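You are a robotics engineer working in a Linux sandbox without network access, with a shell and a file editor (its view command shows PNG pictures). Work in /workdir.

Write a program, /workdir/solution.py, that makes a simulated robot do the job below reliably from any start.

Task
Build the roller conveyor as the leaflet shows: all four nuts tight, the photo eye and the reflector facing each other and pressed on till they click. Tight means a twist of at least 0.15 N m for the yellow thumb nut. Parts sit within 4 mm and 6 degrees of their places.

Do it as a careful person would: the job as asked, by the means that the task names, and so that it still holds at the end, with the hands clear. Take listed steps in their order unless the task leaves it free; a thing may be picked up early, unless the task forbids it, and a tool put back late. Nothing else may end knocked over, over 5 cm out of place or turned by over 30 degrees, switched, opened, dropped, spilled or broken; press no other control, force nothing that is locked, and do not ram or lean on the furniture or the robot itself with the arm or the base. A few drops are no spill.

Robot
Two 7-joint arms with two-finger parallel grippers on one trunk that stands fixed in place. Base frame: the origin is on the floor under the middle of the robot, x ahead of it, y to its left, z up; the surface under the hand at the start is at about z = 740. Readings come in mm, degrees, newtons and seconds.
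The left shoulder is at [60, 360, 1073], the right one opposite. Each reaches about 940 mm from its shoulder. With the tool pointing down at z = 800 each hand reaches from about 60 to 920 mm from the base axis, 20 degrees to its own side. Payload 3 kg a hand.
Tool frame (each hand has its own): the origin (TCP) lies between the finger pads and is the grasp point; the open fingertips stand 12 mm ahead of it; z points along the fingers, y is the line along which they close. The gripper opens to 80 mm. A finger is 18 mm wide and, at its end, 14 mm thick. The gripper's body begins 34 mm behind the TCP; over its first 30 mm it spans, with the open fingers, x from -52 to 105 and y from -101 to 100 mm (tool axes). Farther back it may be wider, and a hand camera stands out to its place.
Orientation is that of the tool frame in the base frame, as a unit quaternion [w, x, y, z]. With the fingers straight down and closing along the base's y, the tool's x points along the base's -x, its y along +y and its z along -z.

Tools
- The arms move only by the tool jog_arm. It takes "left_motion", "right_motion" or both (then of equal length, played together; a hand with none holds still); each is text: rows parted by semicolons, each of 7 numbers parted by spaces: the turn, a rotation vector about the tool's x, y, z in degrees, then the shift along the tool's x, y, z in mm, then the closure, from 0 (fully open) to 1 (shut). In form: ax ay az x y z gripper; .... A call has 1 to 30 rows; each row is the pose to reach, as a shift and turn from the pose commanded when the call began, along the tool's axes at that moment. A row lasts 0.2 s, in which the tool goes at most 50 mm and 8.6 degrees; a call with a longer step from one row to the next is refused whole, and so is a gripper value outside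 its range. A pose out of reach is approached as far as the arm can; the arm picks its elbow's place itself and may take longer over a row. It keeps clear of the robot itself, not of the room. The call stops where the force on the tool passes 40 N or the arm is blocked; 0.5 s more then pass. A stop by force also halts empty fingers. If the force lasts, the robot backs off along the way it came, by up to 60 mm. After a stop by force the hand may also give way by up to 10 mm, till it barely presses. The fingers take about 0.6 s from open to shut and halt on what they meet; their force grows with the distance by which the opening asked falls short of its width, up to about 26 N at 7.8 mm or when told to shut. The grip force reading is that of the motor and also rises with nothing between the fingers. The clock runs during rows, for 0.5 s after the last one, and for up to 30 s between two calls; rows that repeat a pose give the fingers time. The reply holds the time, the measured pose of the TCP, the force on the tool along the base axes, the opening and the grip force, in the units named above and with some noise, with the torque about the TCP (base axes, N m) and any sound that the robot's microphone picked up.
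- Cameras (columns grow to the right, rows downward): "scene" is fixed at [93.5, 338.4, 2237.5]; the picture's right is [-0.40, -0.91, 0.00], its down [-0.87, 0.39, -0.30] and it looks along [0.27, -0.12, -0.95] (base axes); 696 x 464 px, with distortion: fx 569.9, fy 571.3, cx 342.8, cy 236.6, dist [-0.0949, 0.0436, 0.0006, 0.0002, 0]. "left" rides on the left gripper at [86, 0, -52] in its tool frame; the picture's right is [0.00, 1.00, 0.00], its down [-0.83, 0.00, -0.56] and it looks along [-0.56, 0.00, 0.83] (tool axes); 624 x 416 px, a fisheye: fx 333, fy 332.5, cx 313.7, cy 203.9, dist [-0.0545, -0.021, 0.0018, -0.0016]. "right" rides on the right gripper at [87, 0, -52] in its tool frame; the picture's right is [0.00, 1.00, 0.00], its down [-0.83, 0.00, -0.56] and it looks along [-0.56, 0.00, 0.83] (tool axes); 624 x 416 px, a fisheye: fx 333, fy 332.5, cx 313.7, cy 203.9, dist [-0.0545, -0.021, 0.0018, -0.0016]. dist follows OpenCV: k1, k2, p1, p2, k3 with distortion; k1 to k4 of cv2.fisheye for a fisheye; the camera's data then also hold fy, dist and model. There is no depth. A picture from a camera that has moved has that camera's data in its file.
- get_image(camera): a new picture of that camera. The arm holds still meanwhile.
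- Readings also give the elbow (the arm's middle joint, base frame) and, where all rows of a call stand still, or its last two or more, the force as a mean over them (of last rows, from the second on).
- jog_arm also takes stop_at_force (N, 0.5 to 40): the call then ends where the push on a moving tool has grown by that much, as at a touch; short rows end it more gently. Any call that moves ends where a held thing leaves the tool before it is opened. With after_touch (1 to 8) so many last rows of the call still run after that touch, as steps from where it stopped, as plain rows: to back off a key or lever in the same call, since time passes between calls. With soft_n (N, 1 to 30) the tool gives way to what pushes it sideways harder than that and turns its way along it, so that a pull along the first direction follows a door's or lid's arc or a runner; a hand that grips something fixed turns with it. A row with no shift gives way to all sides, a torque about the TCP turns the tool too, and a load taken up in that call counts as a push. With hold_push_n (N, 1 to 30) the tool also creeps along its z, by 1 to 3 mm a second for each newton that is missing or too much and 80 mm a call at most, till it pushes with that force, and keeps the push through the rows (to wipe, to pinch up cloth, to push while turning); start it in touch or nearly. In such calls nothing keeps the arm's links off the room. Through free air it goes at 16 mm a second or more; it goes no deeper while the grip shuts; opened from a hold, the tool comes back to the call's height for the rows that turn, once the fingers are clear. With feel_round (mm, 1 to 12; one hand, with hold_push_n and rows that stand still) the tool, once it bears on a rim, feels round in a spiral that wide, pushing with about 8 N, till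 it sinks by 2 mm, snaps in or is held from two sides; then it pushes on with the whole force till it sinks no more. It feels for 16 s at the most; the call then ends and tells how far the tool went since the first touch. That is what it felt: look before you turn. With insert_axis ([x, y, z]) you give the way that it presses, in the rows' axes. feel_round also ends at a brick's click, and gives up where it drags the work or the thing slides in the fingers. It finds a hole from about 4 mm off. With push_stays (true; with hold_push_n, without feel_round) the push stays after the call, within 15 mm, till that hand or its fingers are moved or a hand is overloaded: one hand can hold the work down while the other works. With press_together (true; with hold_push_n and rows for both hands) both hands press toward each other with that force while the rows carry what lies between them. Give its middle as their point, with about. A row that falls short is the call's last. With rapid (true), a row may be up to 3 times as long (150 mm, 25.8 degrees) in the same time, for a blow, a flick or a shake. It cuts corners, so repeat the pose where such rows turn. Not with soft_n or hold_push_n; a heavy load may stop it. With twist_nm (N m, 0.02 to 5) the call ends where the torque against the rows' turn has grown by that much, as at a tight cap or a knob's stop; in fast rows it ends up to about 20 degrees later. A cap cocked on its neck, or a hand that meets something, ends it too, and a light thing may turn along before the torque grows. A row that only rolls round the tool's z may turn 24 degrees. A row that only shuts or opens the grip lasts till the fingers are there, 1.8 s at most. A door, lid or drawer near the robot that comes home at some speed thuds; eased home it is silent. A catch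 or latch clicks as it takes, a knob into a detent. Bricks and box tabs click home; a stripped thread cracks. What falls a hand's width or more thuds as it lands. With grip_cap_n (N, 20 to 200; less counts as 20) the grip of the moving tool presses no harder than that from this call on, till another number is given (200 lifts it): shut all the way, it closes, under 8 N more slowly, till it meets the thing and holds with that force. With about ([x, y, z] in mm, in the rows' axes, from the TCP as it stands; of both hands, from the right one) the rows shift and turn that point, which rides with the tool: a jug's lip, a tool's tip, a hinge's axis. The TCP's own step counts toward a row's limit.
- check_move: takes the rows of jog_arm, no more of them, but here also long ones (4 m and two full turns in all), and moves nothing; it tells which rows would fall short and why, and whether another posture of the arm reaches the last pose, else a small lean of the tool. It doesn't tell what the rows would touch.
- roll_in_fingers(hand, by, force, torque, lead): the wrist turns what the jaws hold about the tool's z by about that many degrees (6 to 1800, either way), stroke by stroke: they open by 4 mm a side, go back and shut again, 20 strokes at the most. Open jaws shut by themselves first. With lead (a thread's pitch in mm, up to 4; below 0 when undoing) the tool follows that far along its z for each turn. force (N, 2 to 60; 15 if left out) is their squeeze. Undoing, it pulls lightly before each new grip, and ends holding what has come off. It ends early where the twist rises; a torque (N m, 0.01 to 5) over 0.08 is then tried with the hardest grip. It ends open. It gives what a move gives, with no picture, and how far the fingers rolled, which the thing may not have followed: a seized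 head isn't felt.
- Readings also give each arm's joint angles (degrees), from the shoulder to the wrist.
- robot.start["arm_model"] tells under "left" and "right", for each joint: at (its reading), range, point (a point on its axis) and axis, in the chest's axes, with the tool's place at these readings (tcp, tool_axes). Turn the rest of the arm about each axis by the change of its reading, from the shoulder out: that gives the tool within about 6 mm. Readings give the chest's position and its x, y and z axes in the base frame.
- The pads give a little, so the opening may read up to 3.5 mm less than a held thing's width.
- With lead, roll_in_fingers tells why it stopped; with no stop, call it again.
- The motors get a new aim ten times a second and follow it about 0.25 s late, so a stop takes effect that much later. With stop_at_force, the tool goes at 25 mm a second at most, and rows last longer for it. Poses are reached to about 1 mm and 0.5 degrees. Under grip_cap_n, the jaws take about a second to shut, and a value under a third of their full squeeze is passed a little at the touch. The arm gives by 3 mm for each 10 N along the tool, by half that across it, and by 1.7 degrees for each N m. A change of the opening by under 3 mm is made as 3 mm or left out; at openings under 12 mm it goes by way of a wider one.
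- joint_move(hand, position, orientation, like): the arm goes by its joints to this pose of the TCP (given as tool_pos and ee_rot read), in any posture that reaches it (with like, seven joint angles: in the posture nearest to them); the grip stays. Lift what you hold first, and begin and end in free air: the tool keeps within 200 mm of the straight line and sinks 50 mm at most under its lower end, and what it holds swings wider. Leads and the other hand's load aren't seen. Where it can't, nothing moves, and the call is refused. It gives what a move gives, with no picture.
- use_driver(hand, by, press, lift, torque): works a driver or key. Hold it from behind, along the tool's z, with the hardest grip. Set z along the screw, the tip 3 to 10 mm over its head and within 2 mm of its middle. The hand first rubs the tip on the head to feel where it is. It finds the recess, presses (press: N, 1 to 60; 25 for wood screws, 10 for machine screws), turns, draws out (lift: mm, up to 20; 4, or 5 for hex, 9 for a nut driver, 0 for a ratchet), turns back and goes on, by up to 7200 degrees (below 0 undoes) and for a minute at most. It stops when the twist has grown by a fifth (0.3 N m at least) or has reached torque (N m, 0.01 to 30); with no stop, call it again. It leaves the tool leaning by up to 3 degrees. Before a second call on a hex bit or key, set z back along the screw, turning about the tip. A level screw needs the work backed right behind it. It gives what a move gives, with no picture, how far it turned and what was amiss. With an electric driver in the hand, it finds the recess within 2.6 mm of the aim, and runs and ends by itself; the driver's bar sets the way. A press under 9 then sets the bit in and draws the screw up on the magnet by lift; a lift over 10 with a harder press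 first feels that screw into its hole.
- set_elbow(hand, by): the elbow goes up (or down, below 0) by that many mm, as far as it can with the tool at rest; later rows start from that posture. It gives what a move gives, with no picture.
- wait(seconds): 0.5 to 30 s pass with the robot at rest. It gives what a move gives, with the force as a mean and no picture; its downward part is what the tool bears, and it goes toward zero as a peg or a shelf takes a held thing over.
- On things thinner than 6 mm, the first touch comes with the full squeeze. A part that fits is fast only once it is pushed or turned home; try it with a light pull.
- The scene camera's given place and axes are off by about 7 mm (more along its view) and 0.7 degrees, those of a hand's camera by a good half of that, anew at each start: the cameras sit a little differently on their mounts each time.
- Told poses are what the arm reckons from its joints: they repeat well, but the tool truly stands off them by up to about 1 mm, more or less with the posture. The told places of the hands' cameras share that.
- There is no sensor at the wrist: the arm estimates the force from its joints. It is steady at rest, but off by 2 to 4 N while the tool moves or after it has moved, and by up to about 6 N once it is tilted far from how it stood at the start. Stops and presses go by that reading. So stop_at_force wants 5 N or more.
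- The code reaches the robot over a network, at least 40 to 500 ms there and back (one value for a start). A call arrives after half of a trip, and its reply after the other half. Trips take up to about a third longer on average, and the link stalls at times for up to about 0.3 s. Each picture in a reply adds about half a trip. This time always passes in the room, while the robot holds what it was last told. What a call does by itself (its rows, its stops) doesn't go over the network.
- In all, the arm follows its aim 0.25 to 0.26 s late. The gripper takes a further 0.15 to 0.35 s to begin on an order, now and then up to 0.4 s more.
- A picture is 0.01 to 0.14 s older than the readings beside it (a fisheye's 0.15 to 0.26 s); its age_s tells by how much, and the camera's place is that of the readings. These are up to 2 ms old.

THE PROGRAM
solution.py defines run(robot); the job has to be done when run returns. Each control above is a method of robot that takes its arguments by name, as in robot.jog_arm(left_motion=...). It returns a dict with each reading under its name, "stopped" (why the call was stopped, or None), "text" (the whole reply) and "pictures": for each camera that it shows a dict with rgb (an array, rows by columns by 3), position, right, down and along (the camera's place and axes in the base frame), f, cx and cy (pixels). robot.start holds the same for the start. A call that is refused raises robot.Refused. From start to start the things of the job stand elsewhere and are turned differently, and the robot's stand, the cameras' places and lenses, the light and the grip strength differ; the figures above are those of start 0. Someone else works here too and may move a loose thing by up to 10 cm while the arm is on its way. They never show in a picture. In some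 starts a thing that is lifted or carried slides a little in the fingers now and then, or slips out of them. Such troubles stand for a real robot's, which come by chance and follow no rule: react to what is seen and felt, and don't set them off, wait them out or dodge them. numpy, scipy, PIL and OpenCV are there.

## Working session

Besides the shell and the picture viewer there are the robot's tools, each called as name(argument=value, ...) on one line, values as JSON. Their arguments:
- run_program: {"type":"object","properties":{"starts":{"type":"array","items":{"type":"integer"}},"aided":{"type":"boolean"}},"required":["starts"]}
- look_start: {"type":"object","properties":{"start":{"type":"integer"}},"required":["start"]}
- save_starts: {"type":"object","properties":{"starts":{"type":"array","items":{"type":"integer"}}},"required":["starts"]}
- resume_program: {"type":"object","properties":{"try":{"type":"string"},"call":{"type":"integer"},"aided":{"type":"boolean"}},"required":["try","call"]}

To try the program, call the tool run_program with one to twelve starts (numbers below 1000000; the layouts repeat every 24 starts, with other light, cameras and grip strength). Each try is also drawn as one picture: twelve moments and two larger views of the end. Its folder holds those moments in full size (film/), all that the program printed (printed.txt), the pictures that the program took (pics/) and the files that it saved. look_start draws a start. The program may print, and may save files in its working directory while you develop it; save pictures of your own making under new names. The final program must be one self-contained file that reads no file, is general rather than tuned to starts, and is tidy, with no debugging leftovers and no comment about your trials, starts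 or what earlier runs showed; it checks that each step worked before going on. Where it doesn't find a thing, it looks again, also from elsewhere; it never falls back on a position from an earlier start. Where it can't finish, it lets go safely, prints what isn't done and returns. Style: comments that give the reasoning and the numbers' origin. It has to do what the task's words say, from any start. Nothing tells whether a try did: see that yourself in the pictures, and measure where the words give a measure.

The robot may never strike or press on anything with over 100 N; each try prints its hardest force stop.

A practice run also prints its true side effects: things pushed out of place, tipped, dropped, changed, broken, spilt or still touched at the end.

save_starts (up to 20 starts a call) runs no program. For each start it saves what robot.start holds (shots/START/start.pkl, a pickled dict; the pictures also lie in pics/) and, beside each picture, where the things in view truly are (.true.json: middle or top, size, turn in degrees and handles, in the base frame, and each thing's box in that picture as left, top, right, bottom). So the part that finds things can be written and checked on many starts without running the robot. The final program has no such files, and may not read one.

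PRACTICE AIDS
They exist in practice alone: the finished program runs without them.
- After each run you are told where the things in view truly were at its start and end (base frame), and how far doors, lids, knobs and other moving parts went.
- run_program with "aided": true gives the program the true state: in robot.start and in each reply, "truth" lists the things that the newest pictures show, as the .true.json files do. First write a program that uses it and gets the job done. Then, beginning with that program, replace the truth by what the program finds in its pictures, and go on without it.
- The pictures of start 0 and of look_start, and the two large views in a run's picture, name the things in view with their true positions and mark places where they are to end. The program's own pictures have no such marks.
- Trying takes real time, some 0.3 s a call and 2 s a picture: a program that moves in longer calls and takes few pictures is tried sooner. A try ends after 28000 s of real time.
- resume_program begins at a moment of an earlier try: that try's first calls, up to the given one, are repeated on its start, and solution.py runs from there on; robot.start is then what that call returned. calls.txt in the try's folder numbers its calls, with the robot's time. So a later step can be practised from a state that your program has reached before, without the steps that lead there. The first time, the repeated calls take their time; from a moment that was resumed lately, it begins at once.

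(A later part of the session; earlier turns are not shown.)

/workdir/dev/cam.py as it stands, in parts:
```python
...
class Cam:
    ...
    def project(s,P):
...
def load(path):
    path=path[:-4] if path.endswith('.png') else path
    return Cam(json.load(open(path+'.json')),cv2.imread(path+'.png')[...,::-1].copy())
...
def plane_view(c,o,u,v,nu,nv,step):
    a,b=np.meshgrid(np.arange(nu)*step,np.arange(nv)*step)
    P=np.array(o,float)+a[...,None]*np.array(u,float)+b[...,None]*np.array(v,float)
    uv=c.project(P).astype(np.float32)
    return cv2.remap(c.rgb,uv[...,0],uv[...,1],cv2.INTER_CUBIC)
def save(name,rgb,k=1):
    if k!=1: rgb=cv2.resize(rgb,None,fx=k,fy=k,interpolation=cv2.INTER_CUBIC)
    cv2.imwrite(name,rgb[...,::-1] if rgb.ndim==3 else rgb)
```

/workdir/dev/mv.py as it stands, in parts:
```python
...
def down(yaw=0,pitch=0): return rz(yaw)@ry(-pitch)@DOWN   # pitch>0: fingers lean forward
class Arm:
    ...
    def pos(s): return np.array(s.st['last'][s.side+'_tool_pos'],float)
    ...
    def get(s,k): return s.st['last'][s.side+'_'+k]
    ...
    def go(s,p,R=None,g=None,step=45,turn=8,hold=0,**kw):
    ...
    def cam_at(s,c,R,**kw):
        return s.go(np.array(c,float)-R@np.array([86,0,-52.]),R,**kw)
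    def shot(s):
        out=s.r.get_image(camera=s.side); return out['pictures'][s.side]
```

View /workdir/view/a.png

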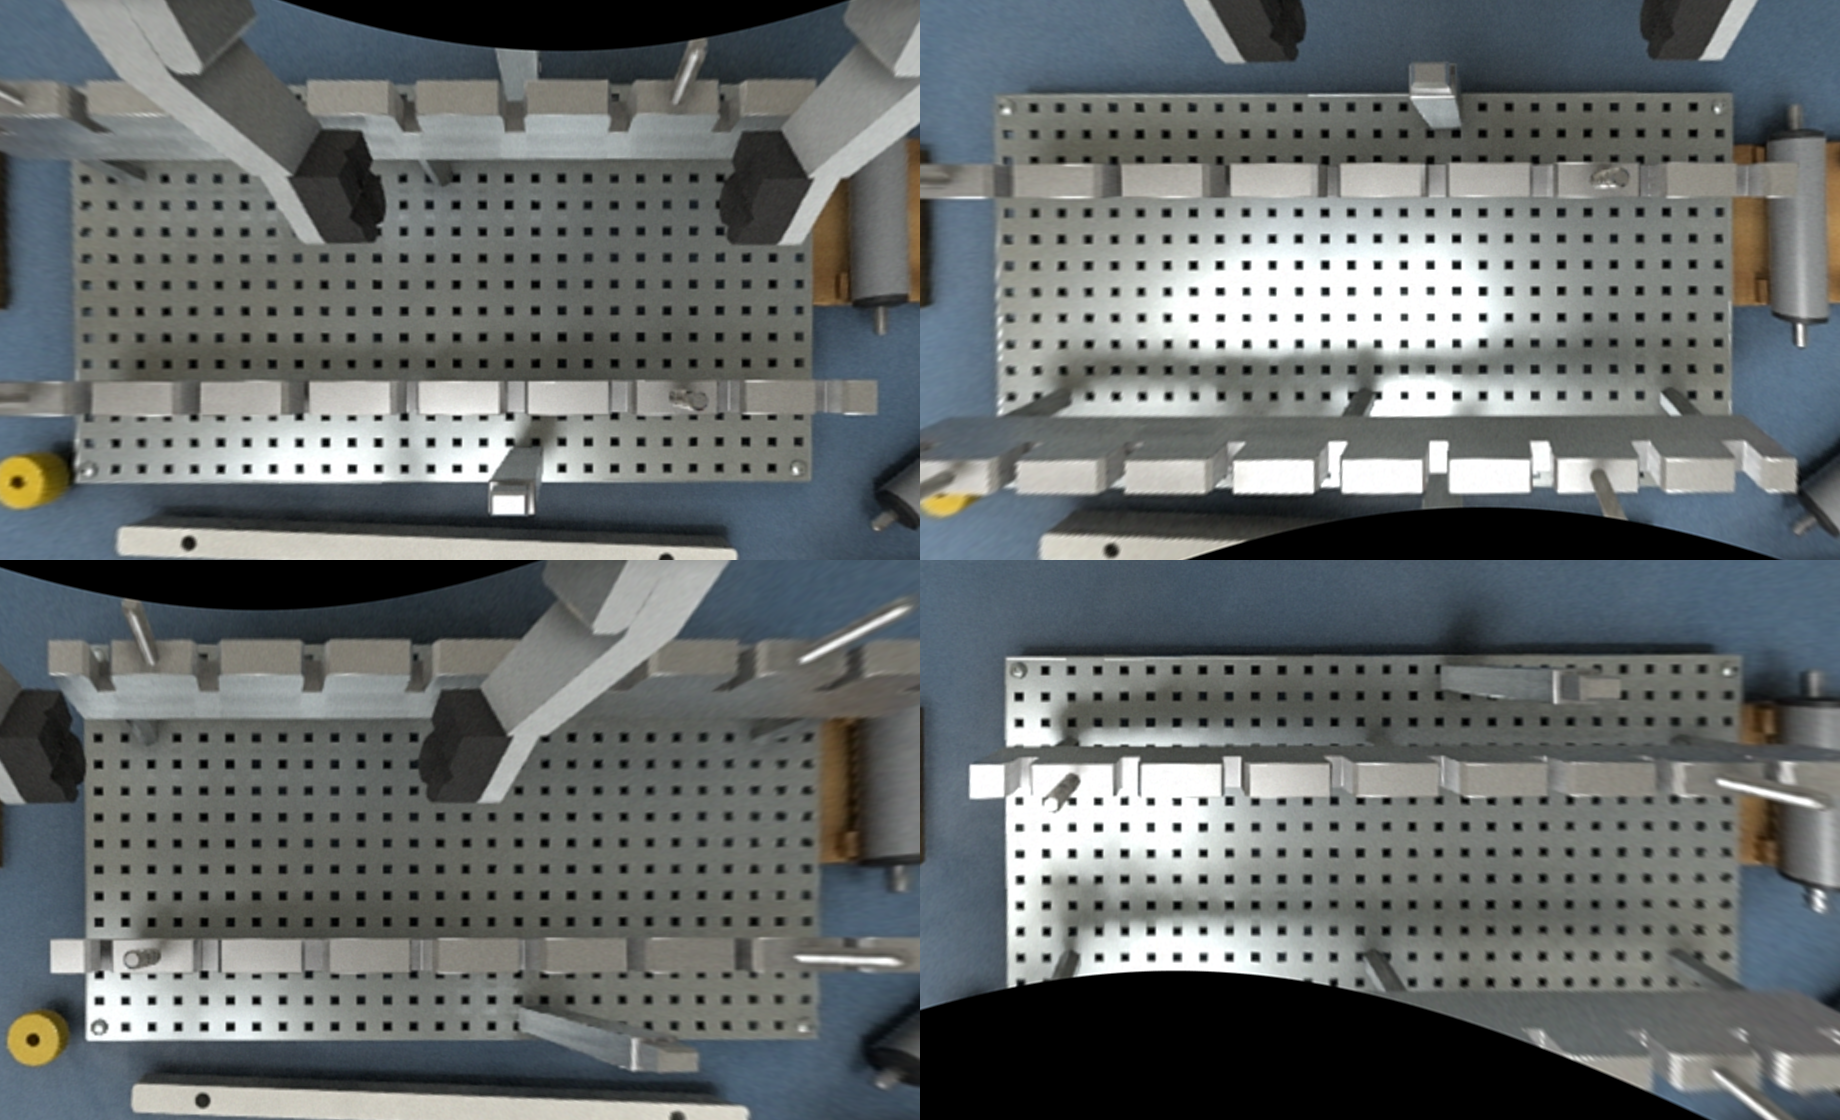

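```bash
cd /workdir; cat > dev/calib.py <<'EOF'
import sys; sys.path.insert(0,'/workdir/dev')
from cam import *
import copy
from scipy.spatial.transform import Rotation as Rot
from scipy.optimize import least_squares
from scipy import ndimage as ni
PITCH=12.7
def holes(c,z,ctr):
    st=0.5; o=np.array([ctr[0]+130,ctr[1]+220,z])
    im=plane_view(c,o,(0,-1,0),(-1,0,0),880,520,st).astype(np.float32).mean(2)
    bg=cv2.morphologyEx(cv2.GaussianBlur(im,(0,0),1.0),cv2.MORPH_CLOSE,np.ones((17,17),np.uint8))
    d=1-im/np.maximum(bg,20)
    lab,n=ni.label(d>0.4)
    out=[]
    for i,sl in enumerate(ni.find_objects(lab)):
        h=sl[0].stop-sl[0].start; w=sl[1].stop-sl[1].start
        if not(6<=h<=13 and 6<=w<=13): continue
        m=lab[sl]==i+1
        if m.mean()<0.65: continue
        s2=(slice(max(sl[0].start-2,0),sl[0].stop+2),slice(max(sl[1].start-2,0),sl[1].stop+2))
        wgt=np.clip(d[s2]-0.2,0,0.45); y,x=ni.center_of_mass(wgt)
        out.append([o[0]-(y+s2[0].start)*st,o[1]-(x+s2[1].start)*st,z])
    out=np.array(out).reshape(-1,3)
    return out,c.project(out)
def adj(c,p):
    d=copy.copy(c); d.pos=c.pos+c.R.T@p[:3]; d.R=Rot.from_rotvec(np.radians(p[3:6])).as_matrix()@c.R
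    if len(p)>6: d.fx=c.fx*(1+p[6]); d.fy=c.fy*(1+p[6]); d.cx=c.cx+p[7]; d.cy=c.cy+p[8]
    return d
def grid(pl,ij,pitch=PITCH):
    a=np.radians(pl[3]); R=np.array([[np.cos(a),-np.sin(a)],[np.sin(a),np.cos(a)]])
    xy=((ij-[7,13.5])*pitch)@R.T+pl[:2]
    return np.c_[xy,np.full(len(xy),pl[2])]
if __name__=='__main__':
    names=['027','029','032','034','037','039','042','044','046']
    cams=[load(f'runs/004_start0/pics/{n}_left') for n in names]
    for z in (750,752,754,756):
      for c in cams[:4]:
        P,uv=holes(c,z,(565,57))
        ph=[np.angle(np.exp(2j*np.pi*P[:,k]/PITCH).mean())/2/np.pi*PITCH for k in (0,1)]
        am=[abs(np.exp(2j*np.pi*P[:,k]/PITCH).mean()) for k in (0,1)]
        print(z,len(P),np.round(ph,1),np.round(am,2),P.min(0).round(1),P.max(0).round(1))
EOF
python3 dev/calib.py
```

```text
750 260 [-4.7  0.3] [0.91 0.63] [ 470.  -117.4  750. ] [658.9 266.4 750. ]
750 301 [-5.8 -0.3] [0.94 0.71] [ 513.6 -156.7  750. ] [693.9 273.3 750. ]
750 281 [-3.9 -1.5] [0.93 0.79] [ 471.2 -141.2  750. ] [659.3 261.5 750. ]
750 276 [-5.7 -1.8] [0.97 0.84] [ 436.5 -132.9  750. ] [656.3 229.2 750. ]
752 264 [-5.  -0.2] [0.96 0.9 ] [ 470.5 -116.2  752. ] [657.5 263.9 752. ]
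752 298 [-5.5 -0.7] [0.98 0.95] [ 514.5 -155.1  752. ] [655.5 230.3 752. ]
752 278 [-4.2 -0.6] [0.97 0.97] [ 471.7 -138.4  752. ] [658.  260.5 752. ]
752 277 [-4.9 -0.9] [0.98 0.97] [ 436.6 -132.7  752. ] [656.3 228.4 752. ]
754 259 [-5.3 -0.7] [0.98 0.98] [ 470.9 -115.1  754. ] [656.2 261.3 754. ]
754 299 [-5.2 -1.3] [0.98 0.96] [ 515.5 -153.6  754. ] [693.9 228.3 754. ]
754 276 [-4.5  0.2] [0.97 0.9 ] [ 453.2 -161.3  754. ] [617.8 259.4 754. ]
754 275 [-4.1  0. ] [0.95 0.9 ] [ 504.9 -129.7  754. ] [656.4 227.7 754. ]
756 257 [-5.6 -1.3] [0.96 0.83] [ 471.4 -114.   756. ] [654.8 258.8 756. ]
756 298 [-4.9 -1.8] [0.94 0.76] [ 488.8 -152.1  756. ] [654.7 225.8 756. ]
756 277 [-4.9  1.1] [0.93 0.65] [ 472.6 -130.6  756. ] [655.3 258.3 756. ]
756 275 [-3.3  0.9] [0.86 0.62] [ 436.7 -132.1  756. ] [655.9 226.9 756. ]
```

```bash
cd /workdir; cat > dev/c1.py <<'EOF'
from calib import *
names=['027','029','032','034','037','039','042','044','046']
cams=[load(f'runs/004_start0/pics/{n}_left') for n in names]
pl=np.array([566.5,57,753,0]); cp=np.zeros(6)
for it in range(3):
    obs=[]
    for c in cams:
        P,uv=holes(adj(c,cp),pl[2],pl[:2])
        ij=(P[:,:2]-pl[:2])/PITCH+[7,13.5]; r=np.round(ij)
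        ok=(np.abs(ij-r).max(1)<(0.3 if it==0 else 0.12))&(r[:,0]>=0)&(r[:,0]<=14)&(r[:,1]>=0)&(r[:,1]<=27)
        obs.append((c,r[ok],uv[ok]))
    def f(x): return np.concatenate([(adj(c,x[4:]).project(grid(x[:4],ij))-uv).ravel() for c,ij,uv in obs]+[x[4:7]/10])
    s=least_squares(f,np.r_[pl,cp],loss='soft_l1',f_scale=0.5); pl=s.x[:4]; cp=s.x[4:]
    print(np.round(s.x,3),[len(o[1]) for o in obs],np.std(s.fun))
for c,ij,uv in obs:
    r=adj(c,cp).project(grid(pl,ij))-uv; print(r.mean(0).round(2),r.std(0).round(2))
def f(x): return np.concatenate([(adj(c,x[5:]).project(grid(x[:4],ij,x[4]))-uv).ravel() for c,ij,uv in obs]+[x[5:8]/10])
s=least_squares(f,np.r_[pl,PITCH,cp,0,0,0],loss='soft_l1',f_scale=0.5); print(np.round(s.x,3),np.std(s.fun))
# per view poses
for c,ij,uv in obs:
    s=least_squares(lambda x:(adj(c,x).project(grid(pl,ij))-uv).ravel(),cp,loss='soft_l1',f_scale=0.5); print(s.x.round(2),np.std(s.fun).round(2))
EOF
cd dev; sed -i "s#runs/004#/workdir/runs/004#" c1.py; python3 c1.py
```

```text
[ 5.65135e+02  4.29040e+01  7.50999e+02  2.30000e-02 -1.33400e+01
  7.63000e-01  2.03400e+00 -5.32000e-01  4.40000e-02 -6.00000e-02] [263, 297, 274, 272, 208, 219, 236, 231, 217] 0.4089525971086156
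[ 5.65135e+02  4.35520e+01  7.50998e+02  2.30000e-02 -1.26930e+01
  7.63000e-01  2.03500e+00 -5.32000e-01  4.40000e-02 -6.10000e-02] [265, 298, 271, 272, 207, 218, 237, 230, 215] 0.4083278944451946
[ 5.65135e+02  4.35400e+01  7.50998e+02  2.30000e-02 -1.27050e+01
  7.62000e-01  2.03500e+00 -5.32000e-01  4.40000e-02 -6.10000e-02] [265, 298, 271, 272, 207, 218, 237, 230, 216] 0.4081990318963136
[-0.15  0.11] [0.2  0.27]
[0.29 0.15] [0.26 0.25]
[-0.62 -0.93] [0.29 0.28]
[-0.04 -0.13] [0.14 0.2 ]
[0.28 0.58] [0.15 0.2 ]
[-0.19  0.05] [0.11 0.17]
[ 0.14 -0.06] [0.24 0.16]
[-0.18  0.01] [0.21 0.18]
[0.45 0.1 ] [0.22 0.18]
[ 5.65159e+02  4.40350e+01  7.50989e+02  2.00000e-02  1.27010e+01
 -1.22680e+01  6.91000e-01  1.99700e+00 -5.85000e-01 -8.90000e-02
 -7.70000e-02  0.00000e+00  6.37000e-01 -3.97000e-01] 0.40301013030848126
[-12.6    1.29   2.13  -0.66   0.08  -0.1 ] 0.21
[-12.14   0.97   2.26  -0.57   0.11  -0.08] 0.19
[-13.02   0.17   1.29  -0.58   0.04  -0.06] 0.17
[-12.85   0.91   2.21  -0.59   0.04  -0.1 ] 0.15
[-12.56   1.52   2.09  -0.61   0.03  -0.06] 0.15
[-12.91   1.21   1.94  -0.6    0.04  -0.1 ] 0.13
[-1.277e+01  4.600e-01  1.960e+00 -4.400e-01 -1.000e-02 -3.000e-02] 0.17
[-1.303e+01  6.700e-01  1.820e+00 -5.000e-01 -1.000e-02 -5.000e-02] 0.16
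[-1.25e+01  7.30e-01  1.77e+00 -5.20e-01 -4.00e-02 -1.00e-02] 0.11
```

```bash
cd /workdir; cat >> dev/mv.py <<'EOF'
    def look(s,target,dist,yaw,elev,**kw):
        """camera looks at target from dist, elevation elev (90 = straight down)"""
        R=down(yaw,56-elev); along=R@np.array([-0.563,0,0.826])
        o=s.cam_at(np.array(target,float)-along*dist,R,**kw)
        p=s.shot(); print(s.side,target,yaw,elev,o['stopped'],s.pos.round(),s.get('joint angles')); return p
EOF
cat > solution.py <<'EOF'
import sys; sys.path.insert(0,'/workdir/dev')
from mv import *
def run(robot):
    st={'last':robot.start}
    L=Arm(robot,'left',st); R=Arm(robot,'right',st)
    R.go([450,-400,1050])
    C=[565,57,752]
    for yaw,el,d in [(0,60,260),(-60,60,260),(-110,60,260),(40,60,260),(0,85,260),(-90,85,260),(-90,35,330)]:
        L.look(C,d,yaw,el)
    L.go([450,400,1050],down())
    for yaw,el,d in [(0,60,260),(60,60,260),(110,60,260),(-40,60,260),(0,85,260),(90,85,260),(90,35,330)]:
        R.look(C,d,yaw,el)
    R.go([400,-250,1000],down(45))
    for T in ([329,-81,752],[420,-325,752],[397,-172,765]):
        for yaw,el in [(0,75),(0,45),(60,45),(120,45),(170,45),(-60,45),(-110,45)]:
            if yaw==-60: R.go(R.pos+[0,0,60],down(50)); 
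            R.look(T,165 if T[2]<760 else 190,yaw,el)
        R.go(R.pos+[0,0,60],down(0))
EOF
```

```text
(no output)
```

run_program(starts=[0])

```text
start 0: the program ran to its end; ended at 133 s after 79 calls; force stops 0; side effects: none; picture: runs/005_start0/film.png
truly, at the start (base frame, mm): grey roller middle [755.0, 474.0, 751.0], turned 166.0 degrees; grey roller middle [534.0, -408.0, 751.0], turned 159.0 degrees; grey roller middle [626.0, 326.0, 759.0], turned -90.0 degrees; grey roller middle [541.0, 483.0, 751.0], turned -25.0 degrees; grey roller middle [597.0, -150.0, 759.0], turned -88.0 degrees; blue roller middle [595.0, 391.0, 759.0], turned -90.0 degrees; grey roller middle [480.0, -199.0, 751.0], turned -143.0 degrees; blue roller middle [761.0, -308.0, 751.0], turned 16.0 degrees; white guide rail middle [319.0, 144.0, 748.0], turned -91.0 degrees; white guide rail middle [437.0, 62.0, 748.0], turned -92.0 degrees; red end stop middle [397.0, -172.0, 764.0], turned -176.0 degrees; yellow thumb nut middle [471.0, 257.0, 748.0], turned 10.0 degrees; yellow thumb nut middle [394.0, 300.0, 748.0], turned -38.0 degrees; yellow thumb nut middle [431.0, 448.0, 748.0], turned 47.0 degrees; yellow thumb nut middle [373.0, 177.0, 748.0], turned -38.0 degrees; black photo eye middle [329.0, -81.0, 752.0], turned 20.0 degrees
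truly, at the end (base frame, mm): grey roller middle [755.0, 474.0, 751.0], turned 166.0 degrees; grey roller middle [534.0, -408.0, 751.0], turned 159.0 degrees; grey roller middle [626.0, 326.0, 759.0], turned -90.0 degrees; grey roller middle [541.0, 483.0, 751.0], turned -25.0 degrees; grey roller middle [597.0, -150.0, 759.0], turned -88.0 degrees; blue roller middle [595.0, 391.0, 759.0], turned -90.0 degrees; grey roller middle [480.0, -199.0, 751.0], turned -143.0 degrees; blue roller middle [761.0, -308.0, 751.0], turned 16.0 degrees; white guide rail middle [319.0, 144.0, 748.0], turned -91.0 degrees; white guide rail middle [437.0, 62.0, 748.0], turned -92.0 degrees; red end stop middle [397.0, -172.0, 764.0], turned -176.0 degrees; yellow thumb nut middle [471.0, 257.0, 748.0], turned 10.0 degrees; yellow thumb nut middle [394.0, 300.0, 748.0], turned -38.0 degrees; yellow thumb nut middle [431.0, 448.0, 748.0], turned 47.0 degrees; yellow thumb nut middle [373.0, 177.0, 748.0], turned -38.0 degrees; black photo eye middle [329.0, -81.0, 752.0], turned 20.0 degrees
34.] [-12.2, 15.7, 50.1, 145.9, -0.6, 39.2, 38.7]
right [329, -81, 752] 0 45 None [305. -81. 834.] [8.1, 3.6, 33.9, 161.1, -53.2, 11.8, 93.8]
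right [329, -81, 752] 60 45 None [ 318. -100.  833.] [-22.8, 7.4, 55.4, 165.2, -41.2, 1.4, 12.6]
right [329, -81, 752] 120 45 stopped in row 8 (right hand): the arm was blocked (forearm on something outside); the commanded pose is now the measured one [ 339. -101.  834.] [-48.4, 28.9, 73.8, 157.2, -48.8, 22.6, -48.0]
right [329, -81, 752] 170 45 stopped in row 3 (right hand): the arm was blocked; the commanded pose is now the measured one [343. -98. 834.] [-48.4, 32.6, 74.3, 155.0, -50.1, 27.5, -57.6]
right [329, -81, 752] -60 45 None [318. -61. 834.] [-68.0, -11.2, 122.5, 154.4, -1.1, 23.9, 115.7]
right [329, -81, 752] -110 45 None [337. -59. 833.] [-47.8, -49.0, 103.6, 142.9, 58.5, 55.7, 118.6]
right [420, -325, 752] 0 75 stopped in row 7 (right hand): the arm was blocked (forearm on something outside); the commanded pose is now the measured one [ 438. -322.  835.] [-53.2, 15.3, 55.5, 146.6, -15.8, 44.9, 16.7]
right [420, -325, 752] 0 45 None [ 396. -325.  834.] [-58.2, -1.4, 67.1, 172.8, 7.4, -3.1, 1.6]
right [420, -325, 752] 60 45 None [ 409. -344.  833.] [-77.8, 2.0, 84.4, 165.4, 42.5, 10.4, -95.1]
right [420, -325, 752] 120 45 None [ 432. -345.  833.] [-69.9, 9.8, 66.6, 157.4, -0.2, 24.9, -122.9]
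right [420, -325, 752] 170 45 stopped in row 7 (right hand): the arm was blocked (forearm on something outside); the commanded pose is now the measured one [ 440. -333.  835.] [-63.6, 12.3, 62.5, 152.9, -13.9, 32.2, -146.3]
right [420, -325, 752] -60 45 None [ 408. -306.  833.] [-68.6, -42.3, 101.6, 159.8, 71.4, 32.1, 27.9]
right [420, -325, 752] -110 45 None [ 427. -303.  833.] [-74.1, -53.3, 100.6, 151.9, 65.7, 50.4, 79.4]
right [397, -172, 765] 0 75 None [ 412. -173.  871.] [-73.9, -27.9, 101.1, 141.9, 41.0, 60.1, -5.2]
right [397, -172, 765] 0 45 None [ 357. -171.  865.] [-34.0, -27.7, 86.2, 164.9, 64.0, 21.4, -7.4]
right [397, -172, 765] 60 45 None [ 377. -207.  864.] [-27.3, -12.3, 62.8, 165.5, 57.8, 18.3, -79.5]
right [397, -172, 765] 120 45 None [ 417. -208.  864.] [-31.1, -1.6, 53.3, 156.2, 25.8, 28.7, -120.8]
right [397, -172, 765] 170 45 None [ 437. -178.  864.] [-32.2, 8.7, 54.9, 146.8, -1.9, 37.4, -145.5]
right [397, -172, 765] -60 45 None [ 376. -137.  864.] [-44.5, -40.7, 95.1, 153.8, 52.2, 39.4, 64.2]
right [397, -172, 765] -110 45 None [ 412. -134.  864.] [-58.2, -49.6, 98.2, 142.4, 54.7, 57.2, 106.8]
```

View /workdir/runs/005_start0/film.png

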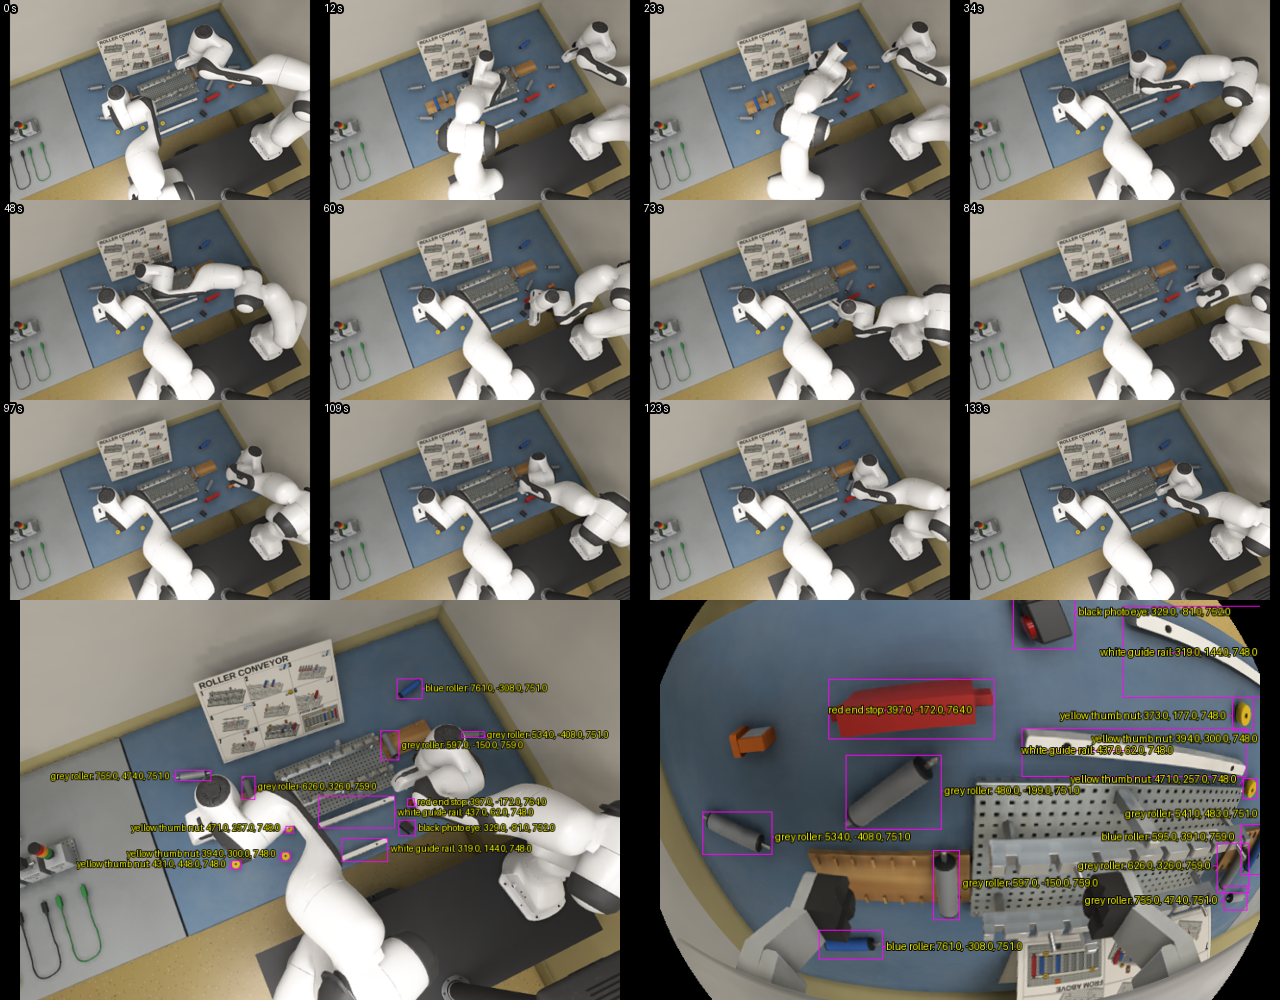

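```bash
cd /workdir; head -18 runs/005_start0/printed.txt; ls runs/005_start0/pics/*.png | xargs -n1 basename | tr '\n' ' '
```

```text
left [565, 57, 752] 0 60 None [516.  58. 919.] [16.6, 14.0, 16.6, 124.6, -2.3, 45.4, 34.6]
left [565, 57, 752] -60 60 None [541.  99. 918.] [8.8, 14.3, 20.5, 124.6, -10.1, 45.7, -23.9]
left [565, 57, 752] -110 60 None [582. 103. 919.] [3.1, 19.2, 24.7, 118.9, -17.0, 45.5, -71.0]
left [565, 57, 752] 40 60 None [527.  26. 918.] [25.4, 16.8, 9.6, 120.5, 1.5, 44.2, 73.6]
left [565, 57, 752] 0 85 None [592.  57. 924.] [14.1, 36.9, 14.8, 86.6, 4.6, 83.1, 26.1]
left [565, 57, 752] -90 85 None [564.  30. 924.] [21.2, 31.7, 22.0, 97.1, -33.4, 77.7, -33.5]
left [565, 57, 752] -90 35 None [565. 228. 921.] [-21.4, 9.2, 32.1, 134.7, 28.2, 36.4, -102.2]
right [565, 57, 752] 0 60 None [516.  58. 919.] [34.9, 24.0, 7.6, 108.7, -0.7, 50.5, 42.3]
right [565, 57, 752] 60 60 None [541.  14. 919.] [24.7, 23.2, 14.4, 110.6, -8.9, 50.7, -16.0]
right [565, 57, 752] 110 60 None [582.  11. 918.] [18.0, 28.0, 20.1, 104.6, -17.0, 51.4, -62.8]
right [565, 57, 752] -40 60 None [527.  89. 919.] [41.7, 27.2, 1.4, 103.9, 4.6, 49.4, 80.1]
right [565, 57, 752] 0 85 None [592.  57. 924.] [27.1, 49.3, 10.2, 64.7, 8.2, 90.5, 33.7]
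right [565, 57, 752] 90 85 None [565.  84. 924.] [37.4, 45.9, 14.2, 71.2, -28.4, 88.0, -33.5]
right [565, 57, 752] 90 35 None [ 565. -115.  922.] [-9.1, 14.1, 32.3, 130.0, 23.1, 31.7, -86.8]
right [329, -81, 752] 0 75 None [349. -81. 834.] [-12.2, 15.7, 50.1, 145.9, -0.6, 39.2, 38.7]
right [329, -81, 752] 0 45 None [305. -81. 834.] [8.1, 3.6, 33.9, 161.1, -53.2, 11.8, 93.8]
right [329, -81, 752] 60 45 None [ 318. -100.  833.] [-22.8, 7.4, 55.4, 165.2, -41.2, 1.4, 12.6]
right [329, -81, 752] 120 45 stopped in row 8 (right hand): the arm was blocked (forearm on something outside); the commanded pose is now the measured one [ 339. -101.  834.] [-48.4, 28.9, 73.8, 157.2, -48.8, 22.6, -48.0]
000_left.png 000_right.png 000_scene.png 004_left.png 006_left.png 009_left.png 011_left.png 014_left.png 017_left.png 019_left.png 023_right.png 026_right.png 028_right.png 031_right.png 033_right.png 036_right.png 038_right.png 042_right.png 044_right.png 047_right.png 049_right.png 052_right.png 056_right.png 058_right.png 062_right.png 065_right.png 067_right.png 070_right.png 072_right.png 076_right.png 079_right.png 082_right.png 085_right.png 087_right.png 090_right.png 092_right.png 096_right.png 098_right.png 
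```

```bash
cd /workdir; python3 - <<'EOF'
import sys; sys.path.insert(0,'/workdir/dev')
from cam import *
def crops(names,T,half,k,gain):
    out=[]
    for n in names:
        c=load(f'runs/005_start0/pics/{n}_right'); u,v=c.project(T).round().astype(int)
        im=c.rgb[v-half:v+half,u-half:u+half][::-1,::-1]
        im=(255*(im/255.)**gain).astype(np.uint8)
        im=cv2.resize(im,None,fx=k,fy=k,interpolation=cv2.INTER_LANCZOS4); cv2.putText(im,n,(5,15),0,0.5,(255,255,0),1); out.append(im)
    return out
a=crops(['042','044','047','049','056','058'],[329,-81,752],60,3.8,0.55)+crops(['062','065','067','070','076','079'],[420,-325,752],60,3.8,0.7)
save('view/a.png',np.vstack([np.hstack(a[i:i+4]) for i in range(0,12,4)]))
a=crops(['082','085','087','090','096','098'],[397,-172,764],125,2.2,0.7)
save('view/b.png',np.vstack([np.hstack(a[i:i+3]) for i in range(0,6,3)]))
EOF
```

```text
(no output)
```

View /workdir/view/a.png

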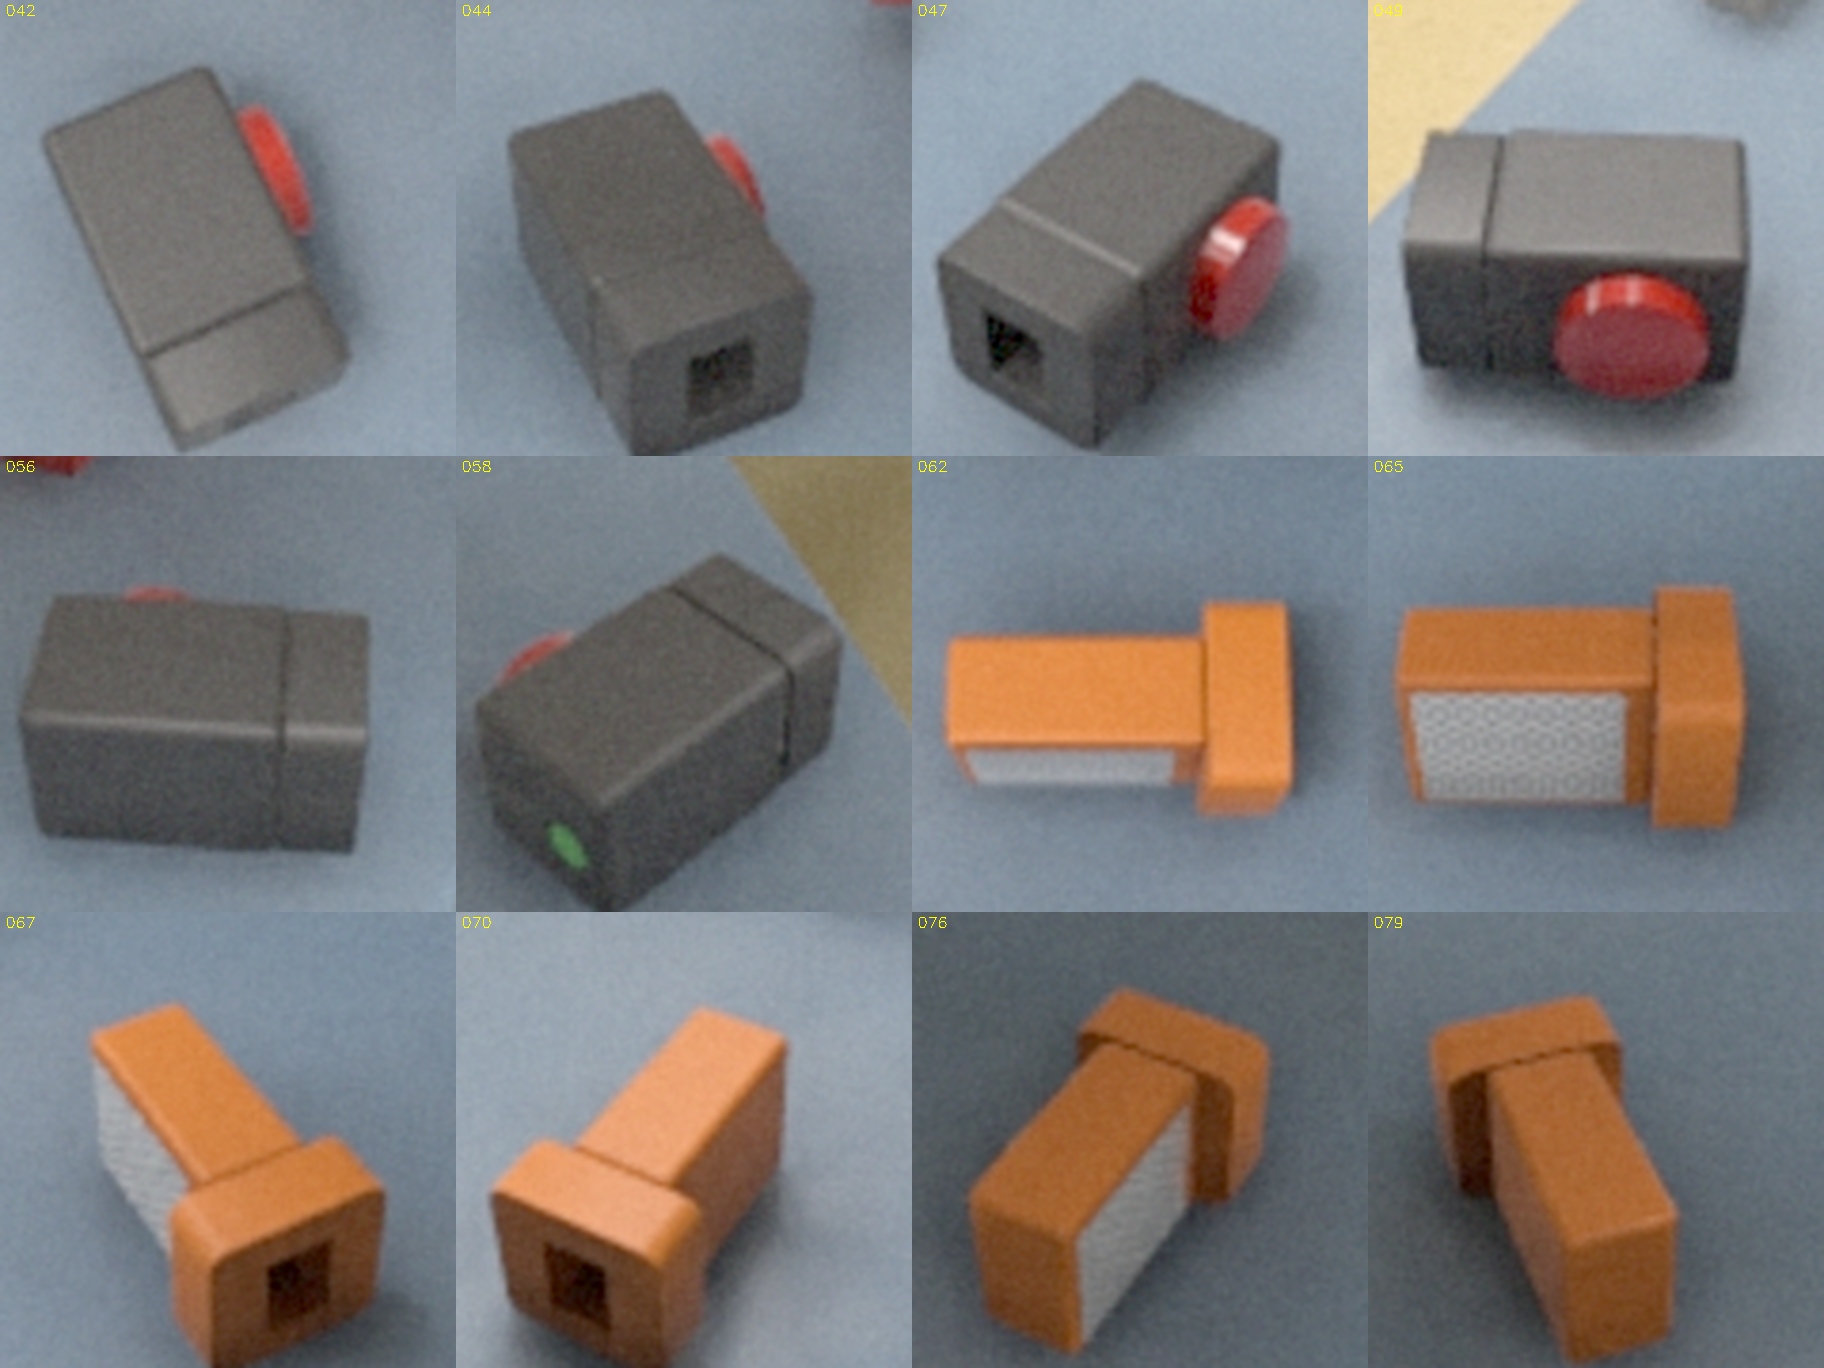

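View /workdir/view/b.png

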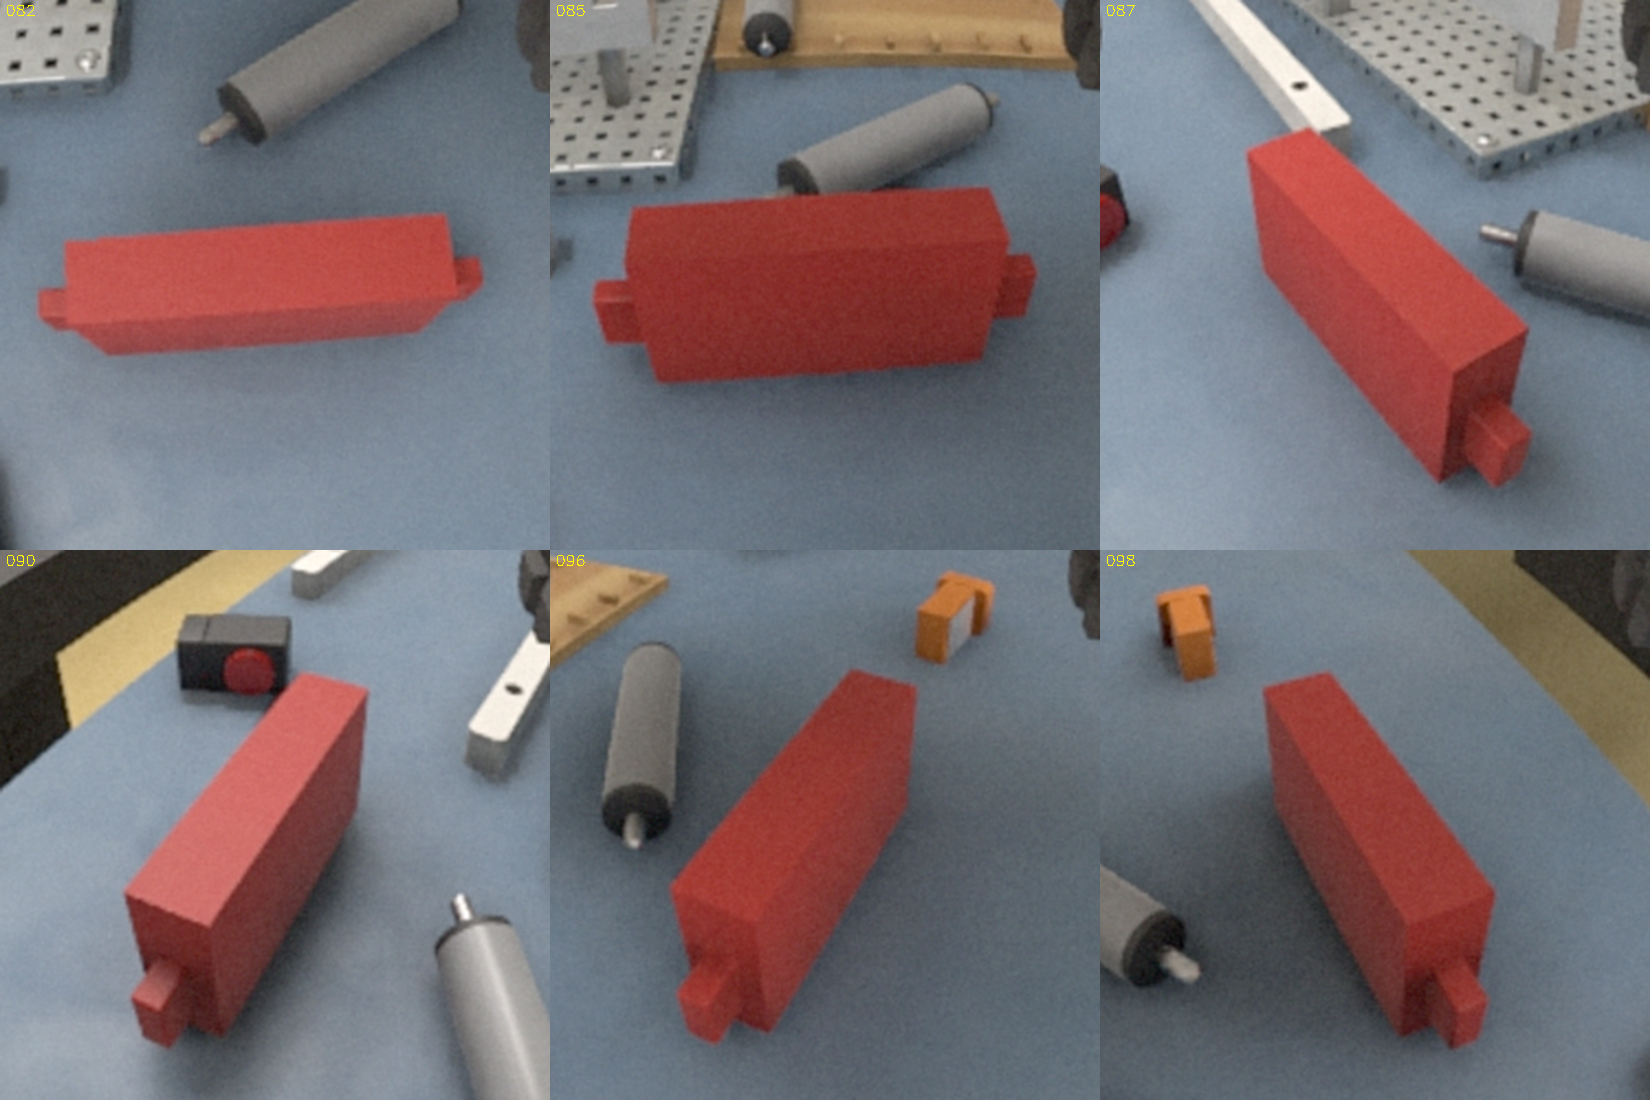

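```bash
cd /workdir/dev; cat > c2.py <<'EOF'
from calib import *
import pickle
def fit(files,intr=False):
    cams=[load(f) for f in files]
    pl=np.array([565.5,56.5,751,0]); cp=np.zeros(6)
    # per-view registration first
    obs=[]
    for c in cams:
        vp=np.zeros(6)
        for it in range(4):
            P,uv=holes(adj(c,vp),pl[2],pl[:2])
            ij=(P[:,:2]-pl[:2])/PITCH+[7,13.5]
            if it==0:
                ij-=[np.angle(np.exp(2j*np.pi*(ij[:,k])).mean())/2/np.pi for k in (0,1)]
            r=np.round(ij)
            ok=(np.abs(ij-r).max(1)<(0.3 if it==0 else 0.1))&(r[:,0]>=0)&(r[:,0]<=14)&(r[:,1]>=0)&(r[:,1]<=27)
            vp=least_squares(lambda x:(adj(c,x).project(grid(pl,r[ok]))-uv[ok]).ravel(),vp,loss='soft_l1',f_scale=0.3).x
        obs.append((c,r[ok],uv[ok])); print(ok.sum(),r[ok].min(0),r[ok].max(0),vp.round(2))
    def f(x): return np.concatenate([(adj(c,x[4:]).project(grid(x[:4],ij))-uv).ravel() for c,ij,uv in obs])
    s=least_squares(f,np.r_[pl,cp],loss='soft_l1',f_scale=0.5); pl=s.x[:4]; cp=s.x[4:]
    print('plate',pl.round(2),'cam',cp.round(2),np.std(s.fun))
    for c,ij,uv in obs:
        s=least_squares(lambda x:(adj(c,x).project(grid(pl,ij))-uv).ravel(),cp,loss='soft_l1',f_scale=0.5); print((s.x-cp).round(2),np.std(s.fun).round(2))
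    # intrinsics with free views
    n=len(obs)
    def f(x): return np.concatenate([(adj(c,np.r_[x[6*i:6*i+6],x[-3:]]).project(grid(pl,ij))-uv).ravel() for i,(c,ij,uv) in enumerate(obs)])
    s=least_squares(f,np.r_[np.tile(cp,n),0,0,0],loss='soft_l1',f_scale=0.3); print('intr',s.x[-3:],np.std(s.fun))
    return pl,cp
np.set_printoptions(suppress=True)
D='/workdir/runs/005_start0/pics/'
L=fit([D+n+'_left' for n in '004 006 009 011 014 017 019'.split()])
R=fit([D+n+'_right' for n in '023 026 028 031 033 036 038'.split()])
pickle.dump((L,R),open('cal0.pkl','wb'))
EOF
python3 c2.py
```

```text
287 [0. 0.] [12. 27.] [ 0.4   0.96  2.06 -0.44  0.05 -0.07]
265 [ 0. -0.] [11. 27.] [-0.74 -0.17  1.32 -0.44 -0.11 -0.08]
263 [-0. -0.] [14. 27.] [-1.34 -0.81  1.05 -0.47 -0.12  0.03]
289 [-0.  0.] [12. 27.] [-0.2   2.3   2.77 -0.58 -0.04  0.01]
284 [-0.  0.] [14. 27.] [ 0.84  1.5   2.09 -0.57  0.1  -0.16]
311 [-0. -0.] [14. 27.] [-0.78  0.28  1.79 -0.52  0.02 -0.21]
157 [0. 9.] [14. 27.] [-1.54 -0.46  0.66 -0.31 -0.18 -0.2 ]
plate [565.25  55.26 751.34   0.2 ] cam [-1.66  0.9   1.67 -0.45 -0.15  0.1 ] 0.3463058594322258
[ 0.35  0.02 -0.03  0.01  0.09  0.01] 0.18
[-0.41 -0.07 -0.18  0.01 -0.06 -0.01] 0.16
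[ 0.06 -0.45 -0.29 -0.02 -0.07  0.11] 0.12
[ 0.22  0.73  0.3  -0.14  0.01  0.08] 0.13
[ 1.18  0.4   0.07 -0.12  0.23 -0.06] 0.13
[ 0.56  0.64 -0.12 -0.07  0.16 -0.1 ] 0.22
[-1.11 -0.35 -0.18  0.14 -0.2  -0.19] 0.2
intr [0.00313933 0.38240769 0.85482623] 0.1605316971078257
290 [0. 0.] [12. 27.] [ 0.34  4.05  3.26 -0.01  0.07  0.13]
276 [0. 0.] [11. 27.] [-1.02  5.6   4.33 -0.21 -0.09  0.1 ]
267 [-0. -0.] [14. 27.] [-2.84  5.98  5.01 -0.18 -0.23 -0.11]
281 [-0. -0.] [12. 27.] [-1.14  2.69  2.87 -0.    0.13 -0.12]
289 [0. 0.] [14. 27.] [-0.57  5.04  4.3  -0.18  0.12  0.01]
283 [-0. -0.] [14. 27.] [-1.91  7.69  3.93 -0.28 -0.02  0.07]
161 [-0. -0.] [14. 18.] [-3.72 -2.31 -5.39 -0.04 -0.22 -0.17]
plate [566.11  55.19 754.1   -1.26] cam [-0.07  6.85  0.97 -0.31  0.47 -1.16] 2.1418621785750664
[ 1.88 -0.67 -0.06  0.3   0.23  0.19] 0.17
[ 0.63 -0.38  0.28  0.1   0.08  0.17] 0.1
[-0.15 -0.61  0.63  0.14 -0.07 -0.04] 0.16
[ 1.15 -1.46 -0.11  0.31  0.29 -0.06] 0.13
[-1.4  -0.88  0.31  0.12 -0.23 -0.08] 0.14
[-2.07 -0.21 -0.25  0.03 -0.37 -0.03] 0.14
[ 1.79 -7.32 -9.21  0.27  0.34  0.27] 0.15
intr [0.00224025 0.16175697 0.73266385] 0.14067025463127397
```

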